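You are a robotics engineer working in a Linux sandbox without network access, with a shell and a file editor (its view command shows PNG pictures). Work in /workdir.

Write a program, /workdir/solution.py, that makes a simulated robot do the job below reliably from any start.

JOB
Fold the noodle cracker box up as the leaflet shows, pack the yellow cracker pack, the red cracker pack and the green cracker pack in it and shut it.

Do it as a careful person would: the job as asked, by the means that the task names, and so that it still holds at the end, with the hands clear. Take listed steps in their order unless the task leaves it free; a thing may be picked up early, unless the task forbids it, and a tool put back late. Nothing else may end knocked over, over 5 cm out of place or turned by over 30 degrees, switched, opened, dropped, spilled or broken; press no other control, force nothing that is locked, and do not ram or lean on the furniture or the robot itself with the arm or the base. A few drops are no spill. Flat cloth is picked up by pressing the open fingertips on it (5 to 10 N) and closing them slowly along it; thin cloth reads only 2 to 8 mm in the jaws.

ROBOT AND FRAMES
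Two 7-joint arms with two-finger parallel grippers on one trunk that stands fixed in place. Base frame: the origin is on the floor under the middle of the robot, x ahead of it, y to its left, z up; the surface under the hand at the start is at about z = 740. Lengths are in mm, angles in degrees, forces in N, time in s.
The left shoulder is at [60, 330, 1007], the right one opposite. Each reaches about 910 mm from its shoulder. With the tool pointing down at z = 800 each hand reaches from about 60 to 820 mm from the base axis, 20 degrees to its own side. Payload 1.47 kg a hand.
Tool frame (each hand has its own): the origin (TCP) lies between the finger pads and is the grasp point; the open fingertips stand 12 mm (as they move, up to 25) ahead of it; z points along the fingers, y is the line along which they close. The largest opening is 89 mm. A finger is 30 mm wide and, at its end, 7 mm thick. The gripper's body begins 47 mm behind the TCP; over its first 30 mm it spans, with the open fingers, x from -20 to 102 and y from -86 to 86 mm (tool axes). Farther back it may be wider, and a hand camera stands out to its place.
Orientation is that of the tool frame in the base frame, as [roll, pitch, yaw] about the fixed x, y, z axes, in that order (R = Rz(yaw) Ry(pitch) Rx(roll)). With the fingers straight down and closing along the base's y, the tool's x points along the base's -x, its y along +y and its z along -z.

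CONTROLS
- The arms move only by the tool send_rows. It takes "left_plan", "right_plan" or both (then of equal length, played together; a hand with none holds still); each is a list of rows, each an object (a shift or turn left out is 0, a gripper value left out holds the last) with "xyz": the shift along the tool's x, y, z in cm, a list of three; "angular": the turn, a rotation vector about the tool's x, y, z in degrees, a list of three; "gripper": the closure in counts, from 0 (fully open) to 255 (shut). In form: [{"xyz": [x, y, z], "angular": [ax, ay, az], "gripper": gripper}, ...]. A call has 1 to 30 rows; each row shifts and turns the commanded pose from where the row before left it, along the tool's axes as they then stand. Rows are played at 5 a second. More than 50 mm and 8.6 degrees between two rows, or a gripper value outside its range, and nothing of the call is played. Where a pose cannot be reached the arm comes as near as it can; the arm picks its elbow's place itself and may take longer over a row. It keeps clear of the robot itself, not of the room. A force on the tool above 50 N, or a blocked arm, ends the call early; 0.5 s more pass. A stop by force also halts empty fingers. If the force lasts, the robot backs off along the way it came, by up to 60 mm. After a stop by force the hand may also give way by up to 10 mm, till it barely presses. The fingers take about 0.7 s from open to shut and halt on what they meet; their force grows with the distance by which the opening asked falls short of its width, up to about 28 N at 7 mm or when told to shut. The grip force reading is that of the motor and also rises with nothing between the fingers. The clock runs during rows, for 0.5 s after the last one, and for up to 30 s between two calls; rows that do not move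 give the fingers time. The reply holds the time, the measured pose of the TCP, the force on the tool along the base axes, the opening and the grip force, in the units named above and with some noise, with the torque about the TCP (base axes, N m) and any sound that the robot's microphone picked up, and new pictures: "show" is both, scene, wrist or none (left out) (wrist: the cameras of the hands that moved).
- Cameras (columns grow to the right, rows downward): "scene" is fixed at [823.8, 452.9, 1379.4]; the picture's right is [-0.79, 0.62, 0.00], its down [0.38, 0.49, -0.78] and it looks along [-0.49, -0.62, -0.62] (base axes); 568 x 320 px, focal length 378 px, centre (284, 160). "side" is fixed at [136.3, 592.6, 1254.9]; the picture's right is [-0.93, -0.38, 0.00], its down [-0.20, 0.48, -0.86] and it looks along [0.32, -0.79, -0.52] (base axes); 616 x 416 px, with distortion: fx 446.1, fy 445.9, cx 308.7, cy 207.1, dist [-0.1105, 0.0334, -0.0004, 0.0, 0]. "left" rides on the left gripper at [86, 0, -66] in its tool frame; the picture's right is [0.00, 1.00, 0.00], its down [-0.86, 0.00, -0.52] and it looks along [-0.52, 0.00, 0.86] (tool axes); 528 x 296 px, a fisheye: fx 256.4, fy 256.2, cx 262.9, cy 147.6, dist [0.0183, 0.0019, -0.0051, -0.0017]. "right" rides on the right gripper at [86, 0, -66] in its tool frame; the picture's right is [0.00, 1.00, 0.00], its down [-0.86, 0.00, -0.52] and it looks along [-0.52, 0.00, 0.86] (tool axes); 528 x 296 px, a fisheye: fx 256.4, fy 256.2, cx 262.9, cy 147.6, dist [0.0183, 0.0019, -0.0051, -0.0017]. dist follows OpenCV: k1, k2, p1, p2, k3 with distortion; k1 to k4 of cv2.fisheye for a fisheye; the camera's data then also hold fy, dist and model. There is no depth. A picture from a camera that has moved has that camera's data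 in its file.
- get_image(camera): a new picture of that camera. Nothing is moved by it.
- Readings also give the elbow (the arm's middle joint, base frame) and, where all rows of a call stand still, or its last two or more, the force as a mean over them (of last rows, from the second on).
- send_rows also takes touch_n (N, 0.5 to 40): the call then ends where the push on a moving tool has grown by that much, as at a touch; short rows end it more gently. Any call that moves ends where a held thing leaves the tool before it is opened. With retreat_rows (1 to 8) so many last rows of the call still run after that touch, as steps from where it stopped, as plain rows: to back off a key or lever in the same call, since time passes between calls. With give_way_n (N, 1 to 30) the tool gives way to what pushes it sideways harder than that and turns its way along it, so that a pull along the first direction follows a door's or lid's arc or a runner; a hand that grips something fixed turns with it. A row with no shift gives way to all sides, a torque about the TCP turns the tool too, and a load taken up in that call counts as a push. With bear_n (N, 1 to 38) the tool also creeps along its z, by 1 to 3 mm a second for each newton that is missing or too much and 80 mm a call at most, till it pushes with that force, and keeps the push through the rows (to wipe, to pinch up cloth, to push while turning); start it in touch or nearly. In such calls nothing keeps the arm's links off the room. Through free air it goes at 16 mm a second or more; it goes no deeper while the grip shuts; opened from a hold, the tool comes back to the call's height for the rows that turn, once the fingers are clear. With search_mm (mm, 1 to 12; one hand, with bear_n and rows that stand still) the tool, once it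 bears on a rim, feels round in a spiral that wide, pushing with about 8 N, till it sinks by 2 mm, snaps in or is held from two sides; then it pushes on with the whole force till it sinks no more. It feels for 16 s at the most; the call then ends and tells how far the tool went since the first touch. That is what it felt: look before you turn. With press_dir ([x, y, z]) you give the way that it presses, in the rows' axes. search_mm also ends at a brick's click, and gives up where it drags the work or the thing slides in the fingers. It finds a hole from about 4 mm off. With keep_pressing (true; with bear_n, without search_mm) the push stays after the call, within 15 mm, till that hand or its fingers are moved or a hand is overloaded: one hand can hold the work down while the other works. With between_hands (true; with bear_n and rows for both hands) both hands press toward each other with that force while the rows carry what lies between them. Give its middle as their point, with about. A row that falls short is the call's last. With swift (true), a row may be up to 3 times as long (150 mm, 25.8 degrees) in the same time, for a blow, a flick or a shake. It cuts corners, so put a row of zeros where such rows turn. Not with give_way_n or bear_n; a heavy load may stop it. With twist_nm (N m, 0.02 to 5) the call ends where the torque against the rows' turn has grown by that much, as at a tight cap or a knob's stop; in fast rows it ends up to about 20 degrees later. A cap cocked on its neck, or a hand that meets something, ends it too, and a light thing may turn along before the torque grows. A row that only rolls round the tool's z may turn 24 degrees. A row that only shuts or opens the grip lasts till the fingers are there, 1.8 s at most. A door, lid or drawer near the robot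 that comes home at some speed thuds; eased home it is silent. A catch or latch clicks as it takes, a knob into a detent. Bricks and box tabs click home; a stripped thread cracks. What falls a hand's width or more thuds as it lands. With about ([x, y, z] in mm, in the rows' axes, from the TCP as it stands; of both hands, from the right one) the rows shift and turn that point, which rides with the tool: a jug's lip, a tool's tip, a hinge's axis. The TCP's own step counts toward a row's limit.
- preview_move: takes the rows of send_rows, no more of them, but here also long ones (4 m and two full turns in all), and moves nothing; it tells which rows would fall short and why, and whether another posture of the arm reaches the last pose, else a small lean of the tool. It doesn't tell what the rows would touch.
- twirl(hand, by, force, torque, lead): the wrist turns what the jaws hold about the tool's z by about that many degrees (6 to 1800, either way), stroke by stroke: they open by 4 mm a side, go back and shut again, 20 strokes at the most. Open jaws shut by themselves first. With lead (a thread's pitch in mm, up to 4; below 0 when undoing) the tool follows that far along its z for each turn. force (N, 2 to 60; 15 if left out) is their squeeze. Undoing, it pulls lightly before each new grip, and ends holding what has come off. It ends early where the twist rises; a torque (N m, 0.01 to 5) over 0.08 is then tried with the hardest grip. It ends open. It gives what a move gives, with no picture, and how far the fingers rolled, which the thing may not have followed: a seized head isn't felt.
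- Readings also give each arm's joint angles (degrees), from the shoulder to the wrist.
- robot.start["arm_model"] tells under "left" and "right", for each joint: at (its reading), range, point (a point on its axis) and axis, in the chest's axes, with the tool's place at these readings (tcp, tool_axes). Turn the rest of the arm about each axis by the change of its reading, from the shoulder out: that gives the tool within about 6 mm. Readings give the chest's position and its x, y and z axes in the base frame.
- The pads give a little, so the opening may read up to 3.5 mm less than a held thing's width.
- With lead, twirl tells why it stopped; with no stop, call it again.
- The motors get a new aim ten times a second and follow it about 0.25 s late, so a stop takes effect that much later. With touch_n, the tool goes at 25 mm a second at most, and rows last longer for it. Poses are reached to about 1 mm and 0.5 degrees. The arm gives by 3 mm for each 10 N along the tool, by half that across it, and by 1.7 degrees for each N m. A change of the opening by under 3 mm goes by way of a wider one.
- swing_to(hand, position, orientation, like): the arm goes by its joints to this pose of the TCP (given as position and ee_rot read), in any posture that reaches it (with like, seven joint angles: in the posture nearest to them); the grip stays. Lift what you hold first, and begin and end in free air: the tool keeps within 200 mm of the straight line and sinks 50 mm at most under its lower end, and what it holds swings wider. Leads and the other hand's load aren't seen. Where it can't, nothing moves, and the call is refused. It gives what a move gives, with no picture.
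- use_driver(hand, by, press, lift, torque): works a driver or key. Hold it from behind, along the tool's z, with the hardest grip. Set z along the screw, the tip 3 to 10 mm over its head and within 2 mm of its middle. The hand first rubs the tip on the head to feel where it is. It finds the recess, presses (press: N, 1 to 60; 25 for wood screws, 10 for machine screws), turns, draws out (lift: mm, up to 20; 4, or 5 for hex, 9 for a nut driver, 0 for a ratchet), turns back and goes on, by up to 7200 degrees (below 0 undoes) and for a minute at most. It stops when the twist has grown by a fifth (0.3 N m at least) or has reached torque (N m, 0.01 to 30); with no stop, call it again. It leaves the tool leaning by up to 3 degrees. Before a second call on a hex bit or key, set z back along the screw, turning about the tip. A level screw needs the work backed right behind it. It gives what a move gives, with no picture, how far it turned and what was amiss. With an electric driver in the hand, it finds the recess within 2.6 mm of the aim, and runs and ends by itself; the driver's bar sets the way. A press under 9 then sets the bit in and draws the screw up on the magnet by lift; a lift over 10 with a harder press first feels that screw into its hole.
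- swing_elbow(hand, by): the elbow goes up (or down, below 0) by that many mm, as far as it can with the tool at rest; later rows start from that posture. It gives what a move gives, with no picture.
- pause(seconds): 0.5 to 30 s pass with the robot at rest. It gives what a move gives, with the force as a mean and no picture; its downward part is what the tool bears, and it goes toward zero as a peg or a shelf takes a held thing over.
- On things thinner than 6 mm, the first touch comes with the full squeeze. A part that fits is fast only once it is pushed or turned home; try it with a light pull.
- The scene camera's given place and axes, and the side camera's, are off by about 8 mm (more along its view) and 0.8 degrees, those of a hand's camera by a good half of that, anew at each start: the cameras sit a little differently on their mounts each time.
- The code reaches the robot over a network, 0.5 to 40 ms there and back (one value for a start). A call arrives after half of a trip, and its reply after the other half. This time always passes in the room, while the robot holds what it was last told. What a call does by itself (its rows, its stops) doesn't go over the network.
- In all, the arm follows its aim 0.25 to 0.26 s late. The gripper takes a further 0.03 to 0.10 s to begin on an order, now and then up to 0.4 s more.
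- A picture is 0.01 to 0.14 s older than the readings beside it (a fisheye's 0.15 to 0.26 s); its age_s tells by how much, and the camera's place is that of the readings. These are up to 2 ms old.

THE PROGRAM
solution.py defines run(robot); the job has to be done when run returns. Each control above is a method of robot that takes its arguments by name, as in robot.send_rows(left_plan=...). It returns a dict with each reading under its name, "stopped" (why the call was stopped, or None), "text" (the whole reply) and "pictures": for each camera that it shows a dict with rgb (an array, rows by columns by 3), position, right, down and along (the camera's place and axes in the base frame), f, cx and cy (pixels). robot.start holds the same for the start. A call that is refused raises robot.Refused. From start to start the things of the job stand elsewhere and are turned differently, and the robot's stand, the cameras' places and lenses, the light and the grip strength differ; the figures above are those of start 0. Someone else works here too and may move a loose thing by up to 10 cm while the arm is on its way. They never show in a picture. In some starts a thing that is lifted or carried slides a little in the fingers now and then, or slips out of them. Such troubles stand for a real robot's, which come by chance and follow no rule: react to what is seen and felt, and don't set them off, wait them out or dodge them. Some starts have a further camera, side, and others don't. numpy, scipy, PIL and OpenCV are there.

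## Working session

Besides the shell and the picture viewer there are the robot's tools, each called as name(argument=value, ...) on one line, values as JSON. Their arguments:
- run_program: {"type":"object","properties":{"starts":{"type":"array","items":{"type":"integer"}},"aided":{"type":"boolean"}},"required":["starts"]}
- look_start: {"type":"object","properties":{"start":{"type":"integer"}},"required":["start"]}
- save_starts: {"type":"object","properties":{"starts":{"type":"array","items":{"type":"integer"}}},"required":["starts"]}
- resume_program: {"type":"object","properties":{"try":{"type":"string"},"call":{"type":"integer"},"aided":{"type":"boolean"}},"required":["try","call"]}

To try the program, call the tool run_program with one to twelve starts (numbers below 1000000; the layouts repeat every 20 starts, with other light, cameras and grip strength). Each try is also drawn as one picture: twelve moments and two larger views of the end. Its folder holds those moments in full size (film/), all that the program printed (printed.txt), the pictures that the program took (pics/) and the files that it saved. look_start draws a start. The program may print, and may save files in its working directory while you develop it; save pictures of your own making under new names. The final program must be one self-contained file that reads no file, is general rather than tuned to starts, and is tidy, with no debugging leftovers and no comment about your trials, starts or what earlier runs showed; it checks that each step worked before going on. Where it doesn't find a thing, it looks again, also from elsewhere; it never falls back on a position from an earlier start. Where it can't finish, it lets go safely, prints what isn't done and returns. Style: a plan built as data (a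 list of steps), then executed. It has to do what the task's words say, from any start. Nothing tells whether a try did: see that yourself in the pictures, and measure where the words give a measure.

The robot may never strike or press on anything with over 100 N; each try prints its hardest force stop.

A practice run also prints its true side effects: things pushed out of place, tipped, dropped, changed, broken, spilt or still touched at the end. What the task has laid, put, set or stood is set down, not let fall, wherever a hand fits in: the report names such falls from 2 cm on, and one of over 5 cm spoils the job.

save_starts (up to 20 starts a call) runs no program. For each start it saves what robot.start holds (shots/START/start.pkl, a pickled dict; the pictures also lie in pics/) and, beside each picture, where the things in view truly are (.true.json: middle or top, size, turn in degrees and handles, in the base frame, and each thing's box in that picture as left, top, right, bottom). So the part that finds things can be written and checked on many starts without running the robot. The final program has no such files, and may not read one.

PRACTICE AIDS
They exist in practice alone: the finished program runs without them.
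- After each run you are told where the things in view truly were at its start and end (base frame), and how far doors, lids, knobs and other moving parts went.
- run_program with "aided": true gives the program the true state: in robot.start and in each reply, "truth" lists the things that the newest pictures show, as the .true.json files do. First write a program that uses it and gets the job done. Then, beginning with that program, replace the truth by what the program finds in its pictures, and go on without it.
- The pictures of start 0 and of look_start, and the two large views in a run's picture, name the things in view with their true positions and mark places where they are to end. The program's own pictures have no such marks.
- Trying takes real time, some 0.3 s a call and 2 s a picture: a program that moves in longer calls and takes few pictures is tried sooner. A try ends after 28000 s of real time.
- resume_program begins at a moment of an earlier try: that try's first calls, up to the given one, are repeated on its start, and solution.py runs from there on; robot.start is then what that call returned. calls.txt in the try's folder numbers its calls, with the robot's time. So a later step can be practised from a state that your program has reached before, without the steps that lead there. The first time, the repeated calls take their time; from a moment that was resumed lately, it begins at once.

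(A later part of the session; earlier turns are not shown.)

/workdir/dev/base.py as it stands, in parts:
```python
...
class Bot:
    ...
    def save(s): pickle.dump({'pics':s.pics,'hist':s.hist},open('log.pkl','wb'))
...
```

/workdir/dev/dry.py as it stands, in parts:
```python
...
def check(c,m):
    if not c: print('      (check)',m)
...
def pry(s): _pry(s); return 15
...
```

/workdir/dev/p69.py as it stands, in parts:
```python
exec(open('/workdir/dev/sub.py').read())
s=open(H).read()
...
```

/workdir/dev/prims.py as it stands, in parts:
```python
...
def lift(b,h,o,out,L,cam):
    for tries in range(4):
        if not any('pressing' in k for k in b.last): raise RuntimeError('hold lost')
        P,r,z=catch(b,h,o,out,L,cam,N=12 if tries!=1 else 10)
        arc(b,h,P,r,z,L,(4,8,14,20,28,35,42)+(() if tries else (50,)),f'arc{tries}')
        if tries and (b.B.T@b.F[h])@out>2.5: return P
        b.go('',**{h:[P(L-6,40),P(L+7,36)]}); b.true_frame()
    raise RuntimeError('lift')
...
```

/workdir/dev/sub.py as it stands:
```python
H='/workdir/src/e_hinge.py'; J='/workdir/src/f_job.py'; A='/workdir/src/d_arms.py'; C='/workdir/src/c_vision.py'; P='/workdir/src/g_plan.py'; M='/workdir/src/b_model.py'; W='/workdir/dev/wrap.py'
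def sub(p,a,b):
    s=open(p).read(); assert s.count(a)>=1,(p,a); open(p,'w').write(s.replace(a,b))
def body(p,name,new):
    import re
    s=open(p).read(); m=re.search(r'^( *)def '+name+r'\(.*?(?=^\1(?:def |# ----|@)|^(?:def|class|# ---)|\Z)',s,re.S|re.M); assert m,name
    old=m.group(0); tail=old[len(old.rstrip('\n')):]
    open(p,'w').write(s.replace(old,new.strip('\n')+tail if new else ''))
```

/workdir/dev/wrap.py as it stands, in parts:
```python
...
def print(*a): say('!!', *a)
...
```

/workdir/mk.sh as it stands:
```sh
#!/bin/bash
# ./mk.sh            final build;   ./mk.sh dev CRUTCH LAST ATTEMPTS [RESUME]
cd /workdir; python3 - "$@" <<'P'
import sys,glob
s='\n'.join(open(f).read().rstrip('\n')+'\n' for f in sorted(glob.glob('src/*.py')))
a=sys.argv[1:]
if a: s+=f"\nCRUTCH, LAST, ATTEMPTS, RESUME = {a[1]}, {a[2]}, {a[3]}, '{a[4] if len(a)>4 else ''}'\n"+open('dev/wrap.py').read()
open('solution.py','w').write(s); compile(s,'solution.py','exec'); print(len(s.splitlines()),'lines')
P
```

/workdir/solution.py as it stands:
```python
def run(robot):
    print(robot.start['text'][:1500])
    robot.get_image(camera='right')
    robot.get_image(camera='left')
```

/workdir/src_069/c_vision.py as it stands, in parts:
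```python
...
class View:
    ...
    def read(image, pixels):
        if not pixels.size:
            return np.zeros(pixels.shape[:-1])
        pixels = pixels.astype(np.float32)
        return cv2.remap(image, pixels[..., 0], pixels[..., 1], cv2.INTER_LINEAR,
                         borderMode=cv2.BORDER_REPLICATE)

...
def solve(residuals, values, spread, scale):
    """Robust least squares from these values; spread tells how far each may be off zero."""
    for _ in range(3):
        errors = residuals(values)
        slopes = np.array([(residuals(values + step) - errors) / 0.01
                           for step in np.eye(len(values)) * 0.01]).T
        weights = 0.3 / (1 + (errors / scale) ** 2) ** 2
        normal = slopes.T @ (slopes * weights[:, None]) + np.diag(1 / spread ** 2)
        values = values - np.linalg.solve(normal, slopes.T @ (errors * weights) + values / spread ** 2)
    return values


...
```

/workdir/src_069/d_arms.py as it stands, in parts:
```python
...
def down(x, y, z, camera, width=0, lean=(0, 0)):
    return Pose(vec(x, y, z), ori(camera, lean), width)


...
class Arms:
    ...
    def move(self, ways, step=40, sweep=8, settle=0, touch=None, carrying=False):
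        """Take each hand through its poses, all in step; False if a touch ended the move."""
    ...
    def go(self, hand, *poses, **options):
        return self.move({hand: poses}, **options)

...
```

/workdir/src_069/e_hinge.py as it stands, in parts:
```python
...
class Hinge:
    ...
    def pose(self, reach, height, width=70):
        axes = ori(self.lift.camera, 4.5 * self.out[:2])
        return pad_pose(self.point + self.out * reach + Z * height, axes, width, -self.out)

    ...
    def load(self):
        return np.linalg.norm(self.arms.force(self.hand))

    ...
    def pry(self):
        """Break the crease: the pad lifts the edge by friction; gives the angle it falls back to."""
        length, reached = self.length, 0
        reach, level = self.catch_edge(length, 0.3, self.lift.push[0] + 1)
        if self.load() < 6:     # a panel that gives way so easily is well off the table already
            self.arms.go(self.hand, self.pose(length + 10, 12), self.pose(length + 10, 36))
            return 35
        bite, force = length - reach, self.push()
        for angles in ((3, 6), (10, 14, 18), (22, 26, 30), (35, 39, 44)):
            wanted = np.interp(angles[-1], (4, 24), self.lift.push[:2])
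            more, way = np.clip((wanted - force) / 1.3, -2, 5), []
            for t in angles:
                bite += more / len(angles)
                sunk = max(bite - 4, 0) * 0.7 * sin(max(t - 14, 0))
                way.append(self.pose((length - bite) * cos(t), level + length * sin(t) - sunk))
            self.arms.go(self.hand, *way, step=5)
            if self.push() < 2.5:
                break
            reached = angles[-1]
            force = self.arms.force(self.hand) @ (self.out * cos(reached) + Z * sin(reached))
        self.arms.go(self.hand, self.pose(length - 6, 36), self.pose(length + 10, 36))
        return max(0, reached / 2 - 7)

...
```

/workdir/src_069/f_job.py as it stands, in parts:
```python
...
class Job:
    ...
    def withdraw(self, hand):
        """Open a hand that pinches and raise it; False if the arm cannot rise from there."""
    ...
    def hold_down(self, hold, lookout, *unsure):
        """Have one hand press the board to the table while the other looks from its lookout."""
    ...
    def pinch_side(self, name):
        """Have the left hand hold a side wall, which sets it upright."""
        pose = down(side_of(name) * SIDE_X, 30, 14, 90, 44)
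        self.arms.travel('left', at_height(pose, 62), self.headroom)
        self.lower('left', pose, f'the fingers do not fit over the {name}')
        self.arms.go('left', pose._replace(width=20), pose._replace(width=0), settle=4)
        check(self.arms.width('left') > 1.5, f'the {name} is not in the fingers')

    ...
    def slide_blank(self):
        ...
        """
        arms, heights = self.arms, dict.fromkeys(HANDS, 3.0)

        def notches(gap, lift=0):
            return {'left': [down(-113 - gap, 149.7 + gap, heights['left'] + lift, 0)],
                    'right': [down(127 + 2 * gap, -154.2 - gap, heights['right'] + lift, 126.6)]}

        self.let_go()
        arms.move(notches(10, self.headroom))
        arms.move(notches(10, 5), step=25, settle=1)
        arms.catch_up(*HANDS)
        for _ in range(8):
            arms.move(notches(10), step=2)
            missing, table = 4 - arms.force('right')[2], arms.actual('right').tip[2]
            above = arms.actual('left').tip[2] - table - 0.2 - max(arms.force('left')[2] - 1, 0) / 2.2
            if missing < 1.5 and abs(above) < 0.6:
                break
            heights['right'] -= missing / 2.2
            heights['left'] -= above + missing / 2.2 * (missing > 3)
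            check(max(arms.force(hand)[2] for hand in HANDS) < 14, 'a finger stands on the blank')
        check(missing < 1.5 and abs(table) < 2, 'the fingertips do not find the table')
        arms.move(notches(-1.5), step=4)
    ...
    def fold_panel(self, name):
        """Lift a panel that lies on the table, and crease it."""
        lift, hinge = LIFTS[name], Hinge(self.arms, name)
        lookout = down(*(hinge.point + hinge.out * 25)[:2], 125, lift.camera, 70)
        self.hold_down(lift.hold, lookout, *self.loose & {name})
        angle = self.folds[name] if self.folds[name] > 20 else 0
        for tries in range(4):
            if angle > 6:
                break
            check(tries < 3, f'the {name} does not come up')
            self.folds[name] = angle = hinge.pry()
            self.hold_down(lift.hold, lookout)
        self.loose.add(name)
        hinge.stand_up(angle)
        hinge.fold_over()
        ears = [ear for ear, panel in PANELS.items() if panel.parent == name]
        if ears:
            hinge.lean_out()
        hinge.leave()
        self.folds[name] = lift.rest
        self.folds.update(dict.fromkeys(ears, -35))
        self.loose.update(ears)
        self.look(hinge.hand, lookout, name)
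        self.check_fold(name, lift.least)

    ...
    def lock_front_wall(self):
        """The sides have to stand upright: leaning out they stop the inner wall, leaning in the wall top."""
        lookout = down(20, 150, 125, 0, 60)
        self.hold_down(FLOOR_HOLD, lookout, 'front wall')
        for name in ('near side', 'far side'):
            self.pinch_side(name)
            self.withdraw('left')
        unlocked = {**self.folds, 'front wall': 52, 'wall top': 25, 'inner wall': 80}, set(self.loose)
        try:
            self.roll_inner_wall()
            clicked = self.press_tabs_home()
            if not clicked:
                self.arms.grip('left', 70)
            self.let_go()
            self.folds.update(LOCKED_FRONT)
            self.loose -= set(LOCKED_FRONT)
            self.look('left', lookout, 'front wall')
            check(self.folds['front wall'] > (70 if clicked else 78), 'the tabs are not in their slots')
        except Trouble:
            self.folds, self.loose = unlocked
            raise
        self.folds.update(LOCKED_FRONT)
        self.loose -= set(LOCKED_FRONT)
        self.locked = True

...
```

resume_program(try="069_start202", call=27)

```text
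start 202: the program ran to its end; ended at 35 s after 2 calls; force stops 0; side effects: gift leaflet is still touched; picture: runs/072_start202/film.png
truly, at the start (base frame, mm): noodle cracker box middle [431.0, -72.0, 741.0], turned -174.0 degrees; yellow cracker pack middle [332.0, 180.0, 750.0], turned -6.0 degrees; noodle cracker box inside top [431.0, -73.0, 743.0], turned -174.0 degrees; red cracker pack middle [356.0, 298.0, 750.0], turned -158.0 degrees; green cracker pack middle [537.0, 257.0, 750.0], turned 62.0 degrees; bamboo slat middle [405.0, 392.0, 756.0], turned 0.0 degrees; dowel cap middle [550.0, 430.0, 749.0], turned 90.0 degrees; bamboo slat middle [405.0, 446.0, 756.0], turned 0.0 degrees; noodle cracker box right side middle [306.0, -85.0, 741.0], turned to 0.0 degrees (shut 90.0, open 0.0); dowel cap middle [605.0, 430.0, 749.0], turned 90.0 degrees; noodle cracker box inner wall middle [413.0, 92.0, 741.0], turned to -0.0 degrees (shut 90.0, open 0.0); noodle cracker box back wall middle [443.0, -182.0, 741.0], turned to -0.0 degrees (shut 90.0, open 0.0); noodle cracker box right back ear middle [318.0, -195.0, 741.0], turned to 0.0 degrees (shut 90.0, open 0.0); dowel cap middle [550.0, 485.0, 749.0], turned 90.0 degrees; bamboo slat middle [405.0, 500.0, 756.0], turned 0.0 degrees; noodle cracker box wall top middle [416.0, 66.0, 741.0], turned to -0.0 degrees (shut 90.0, open 0.0)
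truly, at the end (base frame, mm): noodle cracker box middle [431.0, -72.0, 741.0], turned -174.0 degrees; yellow cracker pack middle [332.0, 180.0, 750.0], turned -6.0 degrees; noodle cracker box inside top [431.0, -73.0, 743.0], turned -174.0 degrees; red cracker pack middle [356.0, 298.0, 750.0], turned -158.0 degrees; green cracker pack middle [537.0, 257.0, 750.0], turned 62.0 degrees; noodle cracker box right front ear middle [294.0, 26.0, 741.0], turned to -0.0 degrees (shut 90.0, open 0.0); noodle cracker box left back ear middle [567.0, -168.0, 741.0], turned to 0.0 degrees (shut 90.0, open 0.0); noodle cracker box left lid wing middle [569.0, -277.0, 741.0], turned to 0.0 degrees (shut 90.0, open 0.0); noodle cracker box inner wall middle [413.0, 92.0, 741.0], turned to -0.0 degrees (shut 90.0, open 0.0); noodle cracker box wall top middle [416.0, 66.0, 741.0], turned to -0.0 degrees (shut 90.0, open 0.0); noodle cracker box front wall middle [419.0, 38.0, 741.0], turned to -0.0 degrees (shut 90.0, open 0.0); noodle cracker box lid middle [454.0, -287.0, 741.0], turned to 0.0 degrees (shut 90.0, open 0.0); noodle cracker box back wall middle [443.0, -182.0, 741.0], turned to -0.0 degrees (shut 90.0, open 0.0); noodle cracker box right side middle [306.0, -85.0, 741.0], turned to 0.0 degrees (shut 90.0, open 0.0); noodle cracker box left side middle [556.0, -58.0, 741.0], turned to 0.0 degrees (shut 90.0, open 0.0); box leaflet middle [712.0, -77.0, 873.0], turned -93.0 degrees
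truly, parts that move: noodle cracker box right side turns from 90 (shut) to 0 (open) degrees: 0 at the start, 0 to 0 on the way, 0 at the end; noodle cracker box inner wall turns from 90 (shut) to 0 (open) degrees: -0 at the start, -0 to -0 on the way, -0 at the end; noodle cracker box back wall turns from 90 (shut) to 0 (open) degrees: -0 at the start, -0 to -0 on the way, -0 at the end; noodle cracker box right back ear turns from 90 (shut) to 0 (open) degrees: 0 at the start, 0 to 0 on the way, 0 at the end; noodle cracker box wall top turns from 90 (shut) to 0 (open) degrees: -0 at the start, -0 to -0 on the way, -0 at the end; noodle cracker box front wall turns from 90 (shut) to 0 (open) degrees: -0 at the start, -0 to -0 on the way, -0 at the end; noodle cracker box right front ear turns from 90 (shut) to 0 (open) degrees: -0 at the start, -0 to -0 on the way, -0 at the end; noodle cracker box left side turns from 90 (shut) to 0 (open) degrees: 0 at the start, 0 to 0 on the way, 0 at the end
clock: 34.6
left_position: [290.6, 73.4, 769.0]
left_ee_rot: [179.8, -0.1, 6.3]
left_wrist_force: [0.3, 0.0, -0.1]
left_torque: [0.0, 0.0, 0.02]
left_grip_width: 0.0
left_grip_force: 22.8
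left_joint angles: [8.8, 2.0, 38.7, 154.9, -2.9, 23.3, 56.4]
left_elbow: [102.5, 288.8, 1298.7]
right_position: [594.0, -219.5, 769.1]
right_ee_rot: [-179.9, 0.1, 132.9]
right_wrist_force: [-1.7, -0.1, 2.9]
right_torque: [-0.01, 0.0, -0.03]
right_grip_width: 0.0
right_grip_force: 19.8
right_joint angles: [13.4, 30.4, -1.8, 110.6, 1.2, 39.0, -122.0]
right_elbow: [248.8, -288.1, 1233.7]
left joints allow a turn about the tool's z of: [270.0, -120.0]
right joints allow a turn about the tool's z of: [330.0, -90.0]
chest position: [0.1, 0.1, 1007.1]
chest axes: [[1.0, 0.0, 0.0001], [0.0, 1.0, 0.0], [-0.0001, 0.0, 1.0]]
```

```bash
cd /workdir && ls runs/072_start202/pics runs/072_start202/film; python3 -c "
from PIL import Image
import glob
fs=sorted(glob.glob('runs/072_start202/pics/*.png'));print(fs)
ims=[Image.open(f).convert('RGB') for f in fs]
r=[i for f,i in zip(fs,ims) if 'right' in f][-1].resize((1056,592))
r.save('pics/v.png')
"
```

```text
runs/072_start202/film:
00_0s.png
01_5s.png
02_5s.png
03_12s.png
04_12s.png
05_18s.png
06_18s.png
07_24s.png
08_24s.png
09_31s.png
10_31s.png
11_35s.png

runs/072_start202/pics:
034_right.json
034_right.png
035_left.json
035_left.png
['runs/072_start202/pics/034_right.png', 'runs/072_start202/pics/035_left.png']
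```

View /workdir/runs/072_start202/film.png

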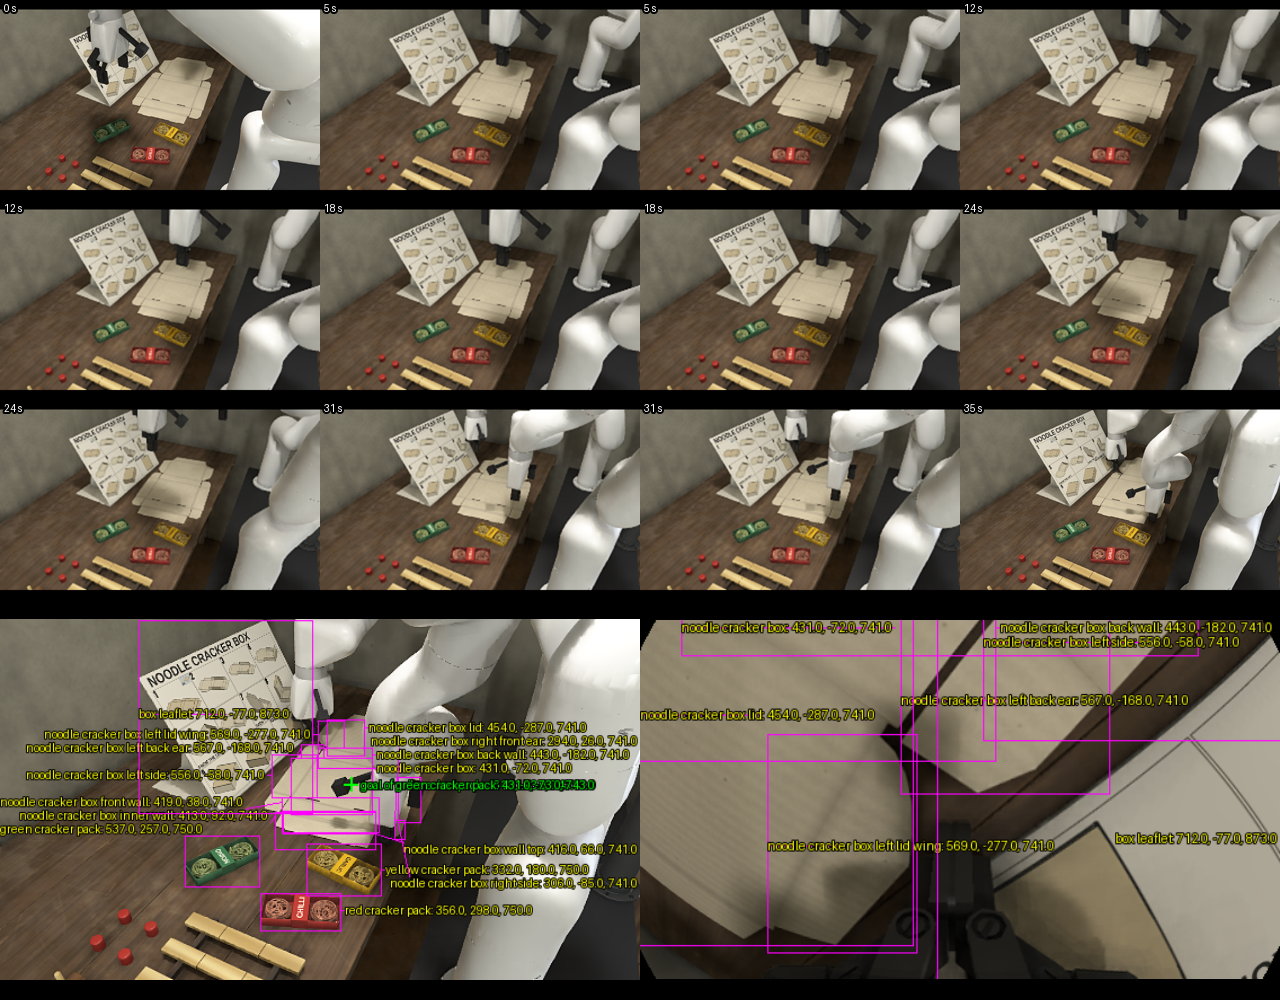

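resume_program(try="069_start216", call=34)

```text
start 216: the program ran to its end; ended at 46 s after 2 calls; force stops 0; side effects: gift leaflet is still touched; picture: runs/073_start216/film.png
truly, at the start (base frame, mm): noodle cracker box middle [454.0, -158.0, 741.0], turned -159.0 degrees; yellow cracker pack middle [389.0, 67.0, 750.0], turned -162.0 degrees; noodle cracker box inside top [455.0, -160.0, 743.0], turned -159.0 degrees; red cracker pack middle [371.0, 185.0, 750.0], turned 14.0 degrees; green cracker pack middle [663.0, 73.0, 750.0], turned -121.0 degrees; noodle cracker box back wall middle [493.0, -262.0, 741.0], turned to -0.0 degrees (shut 90.0, open 0.0); noodle cracker box left back ear middle [611.0, -217.0, 741.0], turned to 0.0 degrees (shut 90.0, open 0.0); noodle cracker box lid middle [531.0, -361.0, 741.0], turned to 0.0 degrees (shut 90.0, open 0.0); box leaflet middle [764.0, -266.0, 873.0], turned -81.0 degrees; noodle cracker box left lid wing middle [640.0, -323.0, 741.0], turned to 0.0 degrees (shut 90.0, open 0.0); noodle cracker box left side middle [572.0, -114.0, 741.0], turned to 0.0 degrees (shut 90.0, open 0.0); noodle cracker box right back ear middle [376.0, -306.0, 741.0], turned to 0.0 degrees (shut 90.0, open 0.0); noodle cracker box right lid wing middle [424.0, -404.0, 741.0], turned to 0.0 degrees (shut 90.0, open 0.0); noodle cracker box right side middle [337.0, -203.0, 741.0], turned to 0.0 degrees (shut 90.0, open 0.0); noodle cracker box lid flap middle [566.0, -455.0, 741.0], turned to 0.0 degrees (shut 90.0, open 0.0); bamboo slat middle [405.0, 292.0, 756.0], turned 0.0 degrees
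truly, at the end (base frame, mm): noodle cracker box middle [454.0, -158.0, 741.0], turned -159.0 degrees; yellow cracker pack middle [389.0, 67.0, 750.0], turned -162.0 degrees; noodle cracker box inside top [455.0, -160.0, 743.0], turned -159.0 degrees; red cracker pack middle [371.0, 185.0, 750.0], turned 14.0 degrees; green cracker pack middle [663.0, 73.0, 750.0], turned -121.0 degrees; noodle cracker box right front ear middle [297.0, -97.0, 741.0], turned to -0.0 degrees (shut 90.0, open 0.0); noodle cracker box left back ear middle [611.0, -217.0, 741.0], turned to 0.0 degrees (shut 90.0, open 0.0); noodle cracker box left lid wing middle [640.0, -323.0, 741.0], turned to 0.0 degrees (shut 90.0, open 0.0); box leaflet middle [764.0, -266.0, 873.0], turned -81.0 degrees; noodle cracker box inner wall middle [396.0, -4.0, 741.0], turned to -0.0 degrees (shut 90.0, open 0.0); noodle cracker box wall top middle [406.0, -29.0, 741.0], turned to -0.0 degrees (shut 90.0, open 0.0); noodle cracker box front wall middle [415.0, -55.0, 741.0], turned to -0.0 degrees (shut 90.0, open 0.0); noodle cracker box right side middle [337.0, -203.0, 741.0], turned to 0.0 degrees (shut 90.0, open 0.0); noodle cracker box back wall middle [493.0, -262.0, 741.0], turned to -0.0 degrees (shut 90.0, open 0.0); noodle cracker box lid middle [531.0, -361.0, 741.0], turned to 0.0 degrees (shut 90.0, open 0.0); noodle cracker box left side middle [572.0, -114.0, 741.0], turned to 0.0 degrees (shut 90.0, open 0.0)
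truly, parts that move: noodle cracker box back wall turns from 90 (shut) to 0 (open) degrees: -0 at the start, -0 to -0 on the way, -0 at the end; noodle cracker box left back ear turns from 90 (shut) to 0 (open) degrees: 0 at the start, 0 to 0 on the way, 0 at the end; noodle cracker box lid turns from 90 (shut) to 0 (open) degrees: 0 at the start, 0 to 0 on the way, 0 at the end; noodle cracker box left lid wing turns from 90 (shut) to 0 (open) degrees: 0 at the start, 0 to 0 on the way, 0 at the end; noodle cracker box left side turns from 90 (shut) to 0 (open) degrees: 0 at the start, 0 to 0 on the way, 0 at the end; noodle cracker box right back ear turns from 90 (shut) to 0 (open) degrees: 0 at the start, 0 to 0 on the way, 0 at the end; noodle cracker box right lid wing turns from 90 (shut) to 0 (open) degrees: 0 at the start, 0 to 0 on the way, 0 at the end; noodle cracker box right side turns from 90 (shut) to 0 (open) degrees: 0 at the start, 0 to 0 on the way, 0 at the end
clock: 45.5
left_position: [283.5, -54.9, 769.3]
left_ee_rot: [179.9, 0.2, 20.9]
left_wrist_force: [0.0, 0.0, -0.3]
left_torque: [0.02, -0.01, 0.02]
left_grip_width: 0.0
left_grip_force: 22.7
left_joint angles: [34.7, 17.6, 24.2, 133.8, -13.6, 30.7, 90.5]
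left_elbow: [159.0, 236.5, 1272.8]
right_position: [651.0, -258.8, 768.8]
right_ee_rot: [179.8, 0.0, 147.4]
right_wrist_force: [-2.5, -0.7, 3.5]
right_torque: [-0.06, -0.01, 0.0]
right_grip_width: 0.1
right_grip_force: 22.7
right_joint angles: [7.7, 38.3, -1.1, 97.0, 1.2, 44.6, -141.4]
right_elbow: [282.4, -304.9, 1203.5]
left joints allow a turn about the tool's z of: [300.0, -90.0]
right joints allow a turn about the tool's z of: [340.0, -60.0]
chest position: [0.1, 0.1, 1006.8]
chest axes: [[1.0, 0.0, 0.0001], [0.0, 1.0, 0.0], [-0.0001, 0.0, 1.0]]
head pan, tilt: [1.1, 54.9]
```

```bash
cd /workdir && ls shots | tr '\n' ' '; python3 - <<'EOF'
import json,glob,numpy as np
for s in range(100,120):
    things={}
    for f in glob.glob(f'shots/{s}/**/*.true.json',recursive=True):
        d=json.load(open(f))
        for t in (d if isinstance(d,list) else d.get('things',d)):
            things[t['name']]=t
    if s==100: print(things.get('box leaflet'), things.get('noodle cracker box'))
    if 'box leaflet' not in things or 'noodle cracker box' not in things: print(s,'missing',list(things)[:3]); continue
    L,B=things['box leaflet'],things['noodle cracker box']
    key=[k for k in L if 'turn' in k][0]
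    lm,bm=np.array(L['middle'][:2]),np.array(B['middle'][:2]); h=np.radians(B[key]-180); n=np.radians(L[key]+90)
    R=np.array([[np.cos(h),-np.sin(h)],[np.sin(h),np.cos(h)]]); nv=np.array([np.cos(n),np.sin(n)]); tv=np.array([-nv[1],nv[0]])
    out=[]
    for g in (10,6,4,0):
        p=bm+R@np.array([127+2*g,-154.2-g]); a=h+np.radians(126.6)-n
        out.append(-96-((p-lm)@nv+14.5*abs(np.cos(a))+6*abs(np.sin(a))))
    print(s-100, bm.round(), round(np.degrees(h)%360), lm.round(), np.round(out,1), 'lateral',round((p-lm)@tv))
EOF
```

```text
0 1 10 100 101 102 103 104 105 106 107 108 109 11 110 111 112 113 114 115 116 117 118 119 12 13 14 15 16 17 18 19 2 3 4 5 6 7 8 9 None {'name': 'noodle cracker box', 'centre': [450.0, -268.0, 741.0], 'size': [203.0, 173.0, 3.0], 'yaw': 148.0, 'tilt': 0, 'foot_top_z': [740.0, 743.0], 'box': [20, -9, 117, 146]}
100 missing ['noodle cracker box', 'yellow cracker pack', 'noodle cracker box inside']
101 missing ['noodle cracker box', 'yellow cracker pack', 'noodle cracker box inside']Traceback (most recent call last):
  File "<stdin>", line 11, in <module>
IndexError: list index out of range
```

```bash
cd /workdir && python3 - <<'EOF'
import json,glob,numpy as np
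for s in range(0,20):
    things={}
    for f in glob.glob(f'shots/{s}/**/*.true.json',recursive=True)+glob.glob(f'shots/{s+100}/**/*.true.json',recursive=True):
        d=json.load(open(f))
        for t in (d if isinstance(d,list) else d.get('things',d)):
            things[t['name']]=t
    if 'box leaflet' not in things or 'noodle cracker box' not in things: print(s,'missing'); continue
    L,B=things['box leaflet'],things['noodle cracker box']
    key='yaw'
    lm,bm=np.array(L['centre'][:2]),np.array(B['centre'][:2]); h=np.radians(B[key]-180); n=np.radians(L[key]+90)
    R=np.array([[np.cos(h),-np.sin(h)],[np.sin(h),np.cos(h)]]); nv=np.array([np.cos(n),np.sin(n)]); tv=np.array([-nv[1],nv[0]])
    out=[]
    for g in (10,6,4,0):
        p=bm+R@np.array([127+2*g,-154.2-g]); a=h+np.radians(126.6)-n
        out.append(-96-((p-lm)@nv+14.5*abs(np.cos(a))+6*abs(np.sin(a))))
    print(s, bm.round(), round((np.degrees(h)+180)%360-180), lm.round(),L['yaw'],L['size'], np.round(out,1), 'lateral',round((p-lm)@tv))
EOF
```

```text
0 missing
1 missing
2 [431. -72.] 6 [712. -77.] -93.0 [420.0, 193.0, 265.0] [-0.6  8.  12.2 20.8] lateral -142
3 missing
4 missing
5 missing
6 [472. -82.] -10 [ 728. -107.] -98.0 [420.0, 193.0, 265.0] [ 6.6 14.5 18.4 26.3] lateral -169
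7 [ 412. -139.] -11 [ 722. -151.] -93.0 [420.0, 193.0, 265.0] [79.3 86.6 90.3 97.7] lateral -175
8 [ 500. -138.] 4 [744. -19.] -88.0 [420.0, 193.0, 265.0] [-14.4  -6.2  -2.2   6. ] lateral -260
9 [ 413. -184.] -22 [ 721. -199.] -74.0 [420.0, 193.0, 265.0] [174.8 178.7 180.6 184.4] lateral -100
10 [ 372. -185.] 10 [ 715. -230.] -106.0 [420.0, 193.0, 265.0] [26.4 35.3 39.8 48.7] lateral -134
11 missing
12 missing
13 missing
14 missing
15 [ 499. -191.] -7 [ 801. -239.] -93.0 [420.0, 193.0, 265.0] [60.  67.7 71.6 79.3] lateral -131
16 [ 454. -158.] 21 [ 764. -267.] -81.0 [420.0, 193.0, 265.0] [ 0.4  9.  13.3 22. ] lateral 32
17 [ 403. -192.] 14 [ 758. -158.] -99.0 [420.0, 193.0, 265.0] [34.3 43.2 47.7 56.6] lateral -181
18 missing
19 [ 370. -202.] 9 [ 715. -222.] -85.0 [420.0, 193.0, 265.0] [73.9 82.1 86.2 94.5] lateral -95
```

```bash
cd /workdir && python3 - <<'EOF'
exec(open('/workdir/dev/sub.py').read())
sub(H, """        if self.load() < 6:     # a panel that gives way so easily is well off the table already
            self.arms.go(self.hand, self.pose(length + 10, 12), self.pose(length + 10, 36))
            return 35
""", "")
sub(J, """        for tries in range(4):
            if angle > 6:
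                break
            check(tries < 3, f'the {name} does not come up')
            self.folds[name] = angle = hinge.pry()
            self.hold_down(lift.hold, lookout)
        self.loose.add(name)
""", """        for _ in range(3):
            if angle <= 6:
                self.folds[name] = angle = hinge.pry()
                self.hold_down(lift.hold, lookout)
        self.loose.add(name)
        check(angle > 6, f'the {name} does not come up')
""")
sub(J, """        arms.move(notches(10, self.headroom))
        arms.move(notches(10, 5), step=25, settle=1)
""", """        arms.move(notches(6, self.headroom))
        arms.move(notches(6, 6), step=25, settle=1)
""")
sub(J, "            arms.move(notches(10), step=2)\n", "            arms.move(notches(6), step=2)\n")
sub(J, """        for name in ('near side', 'far side'):
            self.pinch_side(name)
            self.withdraw('left')
""", """        for name in ('near side', 'far side'):
            self.arms.go('left', down(0, 125, self.headroom + 10, 90, 44))      # round the holding hand
            self.pinch_side(name)
            self.withdraw('left')
""")
EOF
diff -r src src_069; ./mk.sh dev 0 25 4 >/dev/null; python3 dev/dry.py 106 | grep -v '(check)' | tail -32; ./mk.sh; python3 -c "
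import ast;s=open('/workdir/solution.py').read();ast.parse(s);print(len(s.splitlines()),max(map(len,s.splitlines())))"
```

```text
diff -r src/e_hinge.py src_069/e_hinge.py
73a74,76
>         if self.load() < 6:     # a panel that gives way so easily is well off the table already
>             self.arms.go(self.hand, self.pose(length + 10, 12), self.pose(length + 10, 36))
>             return 35
diff -r src/f_job.py src_069/f_job.py
262,263c262,263
<         arms.move(notches(6, self.headroom))
<         arms.move(notches(6, 6), step=25, settle=1)
---
>         arms.move(notches(10, self.headroom))
>         arms.move(notches(10, 5), step=25, settle=1)
266c266
<             arms.move(notches(6), step=2)
---
>             arms.move(notches(10), step=2)
349,352c349,354
<         for _ in range(3):
<             if angle <= 6:
<                 self.folds[name] = angle = hinge.pry()
<                 self.hold_down(lift.hold, lookout)
---
>         for tries in range(4):
>             if angle > 6:
>                 break
>             check(tries < 3, f'the {name} does not come up')
>             self.folds[name] = angle = hinge.pry()
>             self.hold_down(lift.hold, lookout)
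354d355
<         check(angle > 6, f'the {name} does not come up')
472d472
<             self.arms.go('left', down(0, 125, self.headroom + 10, 90, 44))      # round the holding hand
   close crease the near wing 136
   43s crease the near wing {'right': (153, 361)}
   close crease the flap 136
106 time 902 calls 618 pics 85
1785 lines
1785 109
```

run_program(starts=[223,224,225,226,227,230,234,237,231,222,238,236])

```text
start 223: the program ran to its end; ended at 1128 s after 811 calls; force stops 0; side effects: none; picture: runs/074_start223/film.png
truly, at the start (base frame, mm): noodle cracker box middle [397.0, -180.0, 741.0], turned -180.0 degrees; yellow cracker pack middle [263.0, 73.0, 750.0], turned -82.0 degrees; noodle cracker box inside top [397.0, -182.0, 743.0], turned -180.0 degrees; red cracker pack middle [305.0, 209.0, 750.0], turned 159.0 degrees; green cracker pack middle [536.0, 189.0, 750.0], turned -54.0 degrees; bamboo slat middle [355.0, 292.0, 756.0], turned 0.0 degrees; dowel cap middle [500.0, 330.0, 749.0], turned 90.0 degrees; bamboo slat middle [355.0, 346.0, 756.0], turned 0.0 degrees; dowel cap middle [555.0, 330.0, 749.0], turned 90.0 degrees; noodle cracker box back wall middle [398.0, -291.0, 741.0], turned to -0.0 degrees (shut 90.0, open 0.0); noodle cracker box inner wall middle [396.0, -15.0, 741.0], turned to -0.0 degrees (shut 90.0, open 0.0); dowel cap middle [500.0, 385.0, 749.0], turned 90.0 degrees; bamboo slat middle [355.0, 400.0, 756.0], turned 0.0 degrees; noodle cracker box wall top middle [396.0, -42.0, 741.0], turned to -0.0 degrees (shut 90.0, open 0.0); noodle cracker box left side middle [523.0, -179.0, 741.0], turned to 0.0 degrees (shut 90.0, open 0.0); noodle cracker box left back ear middle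 [524.0, -289.0, 741.0], turned to 0.0 degrees (shut 90.0, open 0.0)
truly, at the end (base frame, mm): noodle cracker box middle [376.0, 75.0, 741.0], turned -173.0 degrees; yellow cracker pack middle [322.0, 65.0, 753.0], turned -81.0 degrees; noodle cracker box inside top [377.0, 73.0, 743.0], turned -173.0 degrees; red cracker pack middle [432.0, 79.0, 753.0], turned 97.0 degrees; green cracker pack middle [376.0, 74.0, 753.0], turned -83.0 degrees; noodle cracker box wall top middle [367.0, 158.0, 790.0], turned to 89.8 degrees (shut 90.0, open 0.0); noodle cracker box right lid wing middle [280.0, 62.0, 770.0], turned to 87.9 degrees (shut 90.0, open 0.0); noodle cracker box lid middle [377.0, 70.0, 789.0], turned to 90.2 degrees (shut 90.0, open 0.0); noodle cracker box right side middle [276.0, 63.0, 766.0], turned to 90.5 degrees (shut 90.0, open 0.0); noodle cracker box right front ear middle [295.0, 149.0, 765.0], turned to 89.6 degrees (shut 90.0, open 0.0); noodle cracker box lid flap middle [368.0, 148.0, 769.0], turned to 98.6 degrees (shut 90.0, open 0.0); noodle cracker box front wall middle [367.0, 161.0, 766.0], turned to 89.4 degrees (shut 90.0, open 0.0); noodle cracker box inner wall middle [367.0, 154.0, 766.0], turned to 89.4 degrees (shut 90.0, open 0.0); noodle cracker box right back ear middle [312.0, -16.0, 765.0], turned to 89.8 degrees (shut 90.0, open 0.0); noodle cracker box left front ear middle [439.0, 166.0, 765.0], turned to 89.6 degrees (shut 90.0, open 0.0); noodle cracker box back wall middle [386.0, -11.0, 766.0], turned to 90.3 degrees (shut 90.0, open 0.0)
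truly, parts that move: noodle cracker box back wall turns from 90 (shut) to 0 (open) degrees: -0 at the start, -0.9 to 90.5 on the way, 90.3 at the end; noodle cracker box inner wall turns from 90 (shut) to 0 (open) degrees: -0 at the start, -0 to 139.9 on the way, 89.4 at the end; noodle cracker box wall top turns from 90 (shut) to 0 (open) degrees: -0 at the start, -0.1 to 91.2 on the way, 89.8 at the end; noodle cracker box left side turns from 90 (shut) to 0 (open) degrees: 0 at the start, 0 to 157.8 on the way, 90.3 at the end; noodle cracker box left back ear turns from 90 (shut) to 0 (open) degrees: 0 at the start, -68.5 to 164.4 on the way, 89.8 at the end; noodle cracker box right side turns from 90 (shut) to 0 (open) degrees: 0 at the start, 0 to 156.7 on the way, 90.5 at the end; noodle cracker box right back ear turns from 90 (shut) to 0 (open) degrees: 0 at the start, -65.1 to 165.5 on the way, 89.8 at the end; noodle cracker box front wall turns from 90 (shut) to 0 (open) degrees: -0 at the start, -0.1 to 90.7 on the way, 89.4 at the end
The box is packed and shut.

start 224: the program ran to its end; ended at 1102 s after 804 calls; force stops 0; side effects: none; picture: runs/074_start224/film.png
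truly, at the start (base frame, mm): noodle cracker box middle [373.0, -91.0, 741.0], turned 171.0 degrees; yellow cracker pack middle [309.0, 179.0, 750.0], turned 14.0 degrees; noodle cracker box inside top [373.0, -93.0, 743.0], turned 171.0 degrees; red cracker pack middle [342.0, 297.0, 750.0], turned -143.0 degrees; green cracker pack middle [585.0, 274.0, 750.0], turned -114.0 degrees; noodle cracker box left side middle [498.0, -110.0, 741.0], turned to 0.0 degrees (shut 90.0, open 0.0); box leaflet middle [692.0, -101.0, 873.0], turned -81.0 degrees; noodle cracker box left front ear middle [514.0, 1.0, 741.0], turned to -0.0 degrees (shut 90.0, open 0.0); noodle cracker box left back ear middle [481.0, -219.0, 741.0], turned to 0.0 degrees (shut 90.0, open 0.0); noodle cracker box front wall middle [390.0, 19.0, 741.0], turned to -0.0 degrees (shut 90.0, open 0.0); noodle cracker box back wall middle [356.0, -200.0, 741.0], turned to -0.0 degrees (shut 90.0, open 0.0); noodle cracker box wall top middle [394.0, 46.0, 741.0], turned to -0.0 degrees (shut 90.0, open 0.0); noodle cracker box inner wall middle [398.0, 72.0, 741.0], turned to -0.0 degrees (shut 90.0, open 0.0); noodle cracker box left lid wing middle [454.0, -325.0, 741.0], turned to 0.0 degrees (shut 90.0, open 0.0); noodle cracker box right side middle [249.0, -72.0, 741.0], turned to 0.0 degrees (shut 90.0, open 0.0); noodle cracker box lid middle [340.0, -305.0, 741.0], turned to 0.0 degrees (shut 90.0, open 0.0)
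truly, at the end (base frame, mm): noodle cracker box middle [374.0, 81.0, 741.0], turned -174.0 degrees; yellow cracker pack middle [320.0, 73.0, 753.0], turned 99.0 degrees; noodle cracker box inside top [374.0, 79.0, 743.0], turned -174.0 degrees; red cracker pack middle [432.0, 85.0, 753.0], turned -85.0 degrees; green cracker pack middle [373.0, 84.0, 753.0], turned -83.0 degrees; noodle cracker box wall top middle [365.0, 164.0, 790.0], turned to 89.7 degrees (shut 90.0, open 0.0); noodle cracker box right lid wing middle [277.0, 69.0, 770.0], turned to 87.9 degrees (shut 90.0, open 0.0); noodle cracker box lid middle [375.0, 76.0, 789.0], turned to 90.4 degrees (shut 90.0, open 0.0); noodle cracker box right side middle [274.0, 70.0, 766.0], turned to 90.5 degrees (shut 90.0, open 0.0); noodle cracker box right front ear middle [294.0, 156.0, 765.0], turned to 89.6 degrees (shut 90.0, open 0.0); noodle cracker box front wall middle [365.0, 167.0, 766.0], turned to 89.4 degrees (shut 90.0, open 0.0); noodle cracker box lid flap middle [366.0, 154.0, 768.0], turned to 98.7 degrees (shut 90.0, open 0.0); noodle cracker box inner wall middle [366.0, 160.0, 766.0], turned to 89.5 degrees (shut 90.0, open 0.0); noodle cracker box left front ear middle [437.0, 171.0, 765.0], turned to 89.6 degrees (shut 90.0, open 0.0); noodle cracker box back wall middle [384.0, -5.0, 766.0], turned to 90.2 degrees (shut 90.0, open 0.0); noodle cracker box left lid wing middle [472.0, 89.0, 770.0], turned to 87.9 degrees (shut 90.0, open 0.0)
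truly, parts that move: noodle cracker box left side turns from 90 (shut) to 0 (open) degrees: 0 at the start, -0.2 to 158.1 on the way, 90.2 at the end; noodle cracker box left front ear turns from 90 (shut) to 0 (open) degrees: -0 at the start, -69.5 to 165.5 on the way, 89.6 at the end; noodle cracker box left back ear turns from 90 (shut) to 0 (open) degrees: 0 at the start, -69.4 to 165.2 on the way, 89.7 at the end; noodle cracker box front wall turns from 90 (shut) to 0 (open) degrees: -0 at the start, -0.1 to 90.7 on the way, 89.4 at the end; noodle cracker box back wall turns from 90 (shut) to 0 (open) degrees: -0 at the start, -1 to 90.5 on the way, 90.2 at the end; noodle cracker box wall top turns from 90 (shut) to 0 (open) degrees: -0 at the start, -0.3 to 91.2 on the way, 89.7 at the end; noodle cracker box inner wall turns from 90 (shut) to 0 (open) degrees: -0 at the start, -0 to 139.8 on the way, 89.5 at the end; noodle cracker box left lid wing turns from 90 (shut) to 0 (open) degrees: 0 at the start, 0 to 102.7 on the way, 87.9 at the end
The box is packed and shut.

start 225: the program ran to its end; ended at 1112 s after 803 calls; force stops 0; side effects: none; picture: runs/074_start225/film.png
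truly, at the start (base frame, mm): noodle cracker box middle [482.0, -188.0, 741.0], turned 149.0 degrees; yellow cracker pack middle [352.0, 91.0, 750.0], turned -175.0 degrees; noodle cracker box inside top [481.0, -190.0, 743.0], turned 149.0 degrees; red cracker pack middle [407.0, 201.0, 750.0], turned -161.0 degrees; green cracker pack middle [579.0, 80.0, 750.0], turned 115.0 degrees; noodle cracker box right side middle [374.0, -124.0, 741.0], turned to 0.0 degrees (shut 90.0, open 0.0); noodle cracker box back wall middle [425.0, -283.0, 741.0], turned to -0.0 degrees (shut 90.0, open 0.0); noodle cracker box right back ear middle [318.0, -218.0, 741.0], turned to 0.0 degrees (shut 90.0, open 0.0); noodle cracker box front wall middle [539.0, -93.0, 741.0], turned to -0.0 degrees (shut 90.0, open 0.0); bamboo slat middle [405.0, 292.0, 756.0], turned 0.0 degrees; noodle cracker box right front ear middle [432.0, -27.0, 741.0], turned to -0.0 degrees (shut 90.0, open 0.0); noodle cracker box left side middle [590.0, -252.0, 741.0], turned to 0.0 degrees (shut 90.0, open 0.0); noodle cracker box wall top middle [553.0, -69.0, 741.0], turned to -0.0 degrees (shut 90.0, open 0.0); noodle cracker box lid middle [371.0, -374.0, 741.0], turned to 0.0 degrees (shut 90.0, open 0.0); noodle cracker box left back ear middle [533.0, -347.0, 741.0], turned to 0.0 degrees (shut 90.0, open 0.0); noodle cracker box right lid wing middle [270.0, -317.0, 741.0], turned to 0.0 degrees (shut 90.0, open 0.0)
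truly, at the end (base frame, mm): noodle cracker box middle [375.0, 81.0, 741.0], turned -175.0 degrees; yellow cracker pack middle [321.0, 74.0, 753.0], turned -81.0 degrees; noodle cracker box inside top [375.0, 79.0, 743.0], turned -175.0 degrees; red cracker pack middle [431.0, 83.0, 753.0], turned -88.0 degrees; green cracker pack middle [375.0, 79.0, 753.0], turned 96.0 degrees; noodle cracker box wall top middle [367.0, 164.0, 790.0], turned to 89.6 degrees (shut 90.0, open 0.0); noodle cracker box right lid wing middle [278.0, 70.0, 769.0], turned to 87.9 degrees (shut 90.0, open 0.0); noodle cracker box lid middle [375.0, 76.0, 787.0], turned to 91.4 degrees (shut 90.0, open 0.0); noodle cracker box right side middle [274.0, 71.0, 766.0], turned to 90.6 degrees (shut 90.0, open 0.0); noodle cracker box right front ear middle [295.0, 157.0, 765.0], turned to 89.6 degrees (shut 90.0, open 0.0); noodle cracker box front wall middle [367.0, 168.0, 766.0], turned to 89.4 degrees (shut 90.0, open 0.0); noodle cracker box inner wall middle [367.0, 160.0, 766.0], turned to 89.5 degrees (shut 90.0, open 0.0); noodle cracker box right back ear middle [309.0, -9.0, 765.0], turned to 89.7 degrees (shut 90.0, open 0.0); noodle cracker box lid flap middle [368.0, 153.0, 766.0], turned to 99.7 degrees (shut 90.0, open 0.0); noodle cracker box left front ear middle [439.0, 171.0, 765.0], turned to 89.6 degrees (shut 90.0, open 0.0); noodle cracker box back wall middle [383.0, -5.0, 766.0], turned to 90.1 degrees (shut 90.0, open 0.0)
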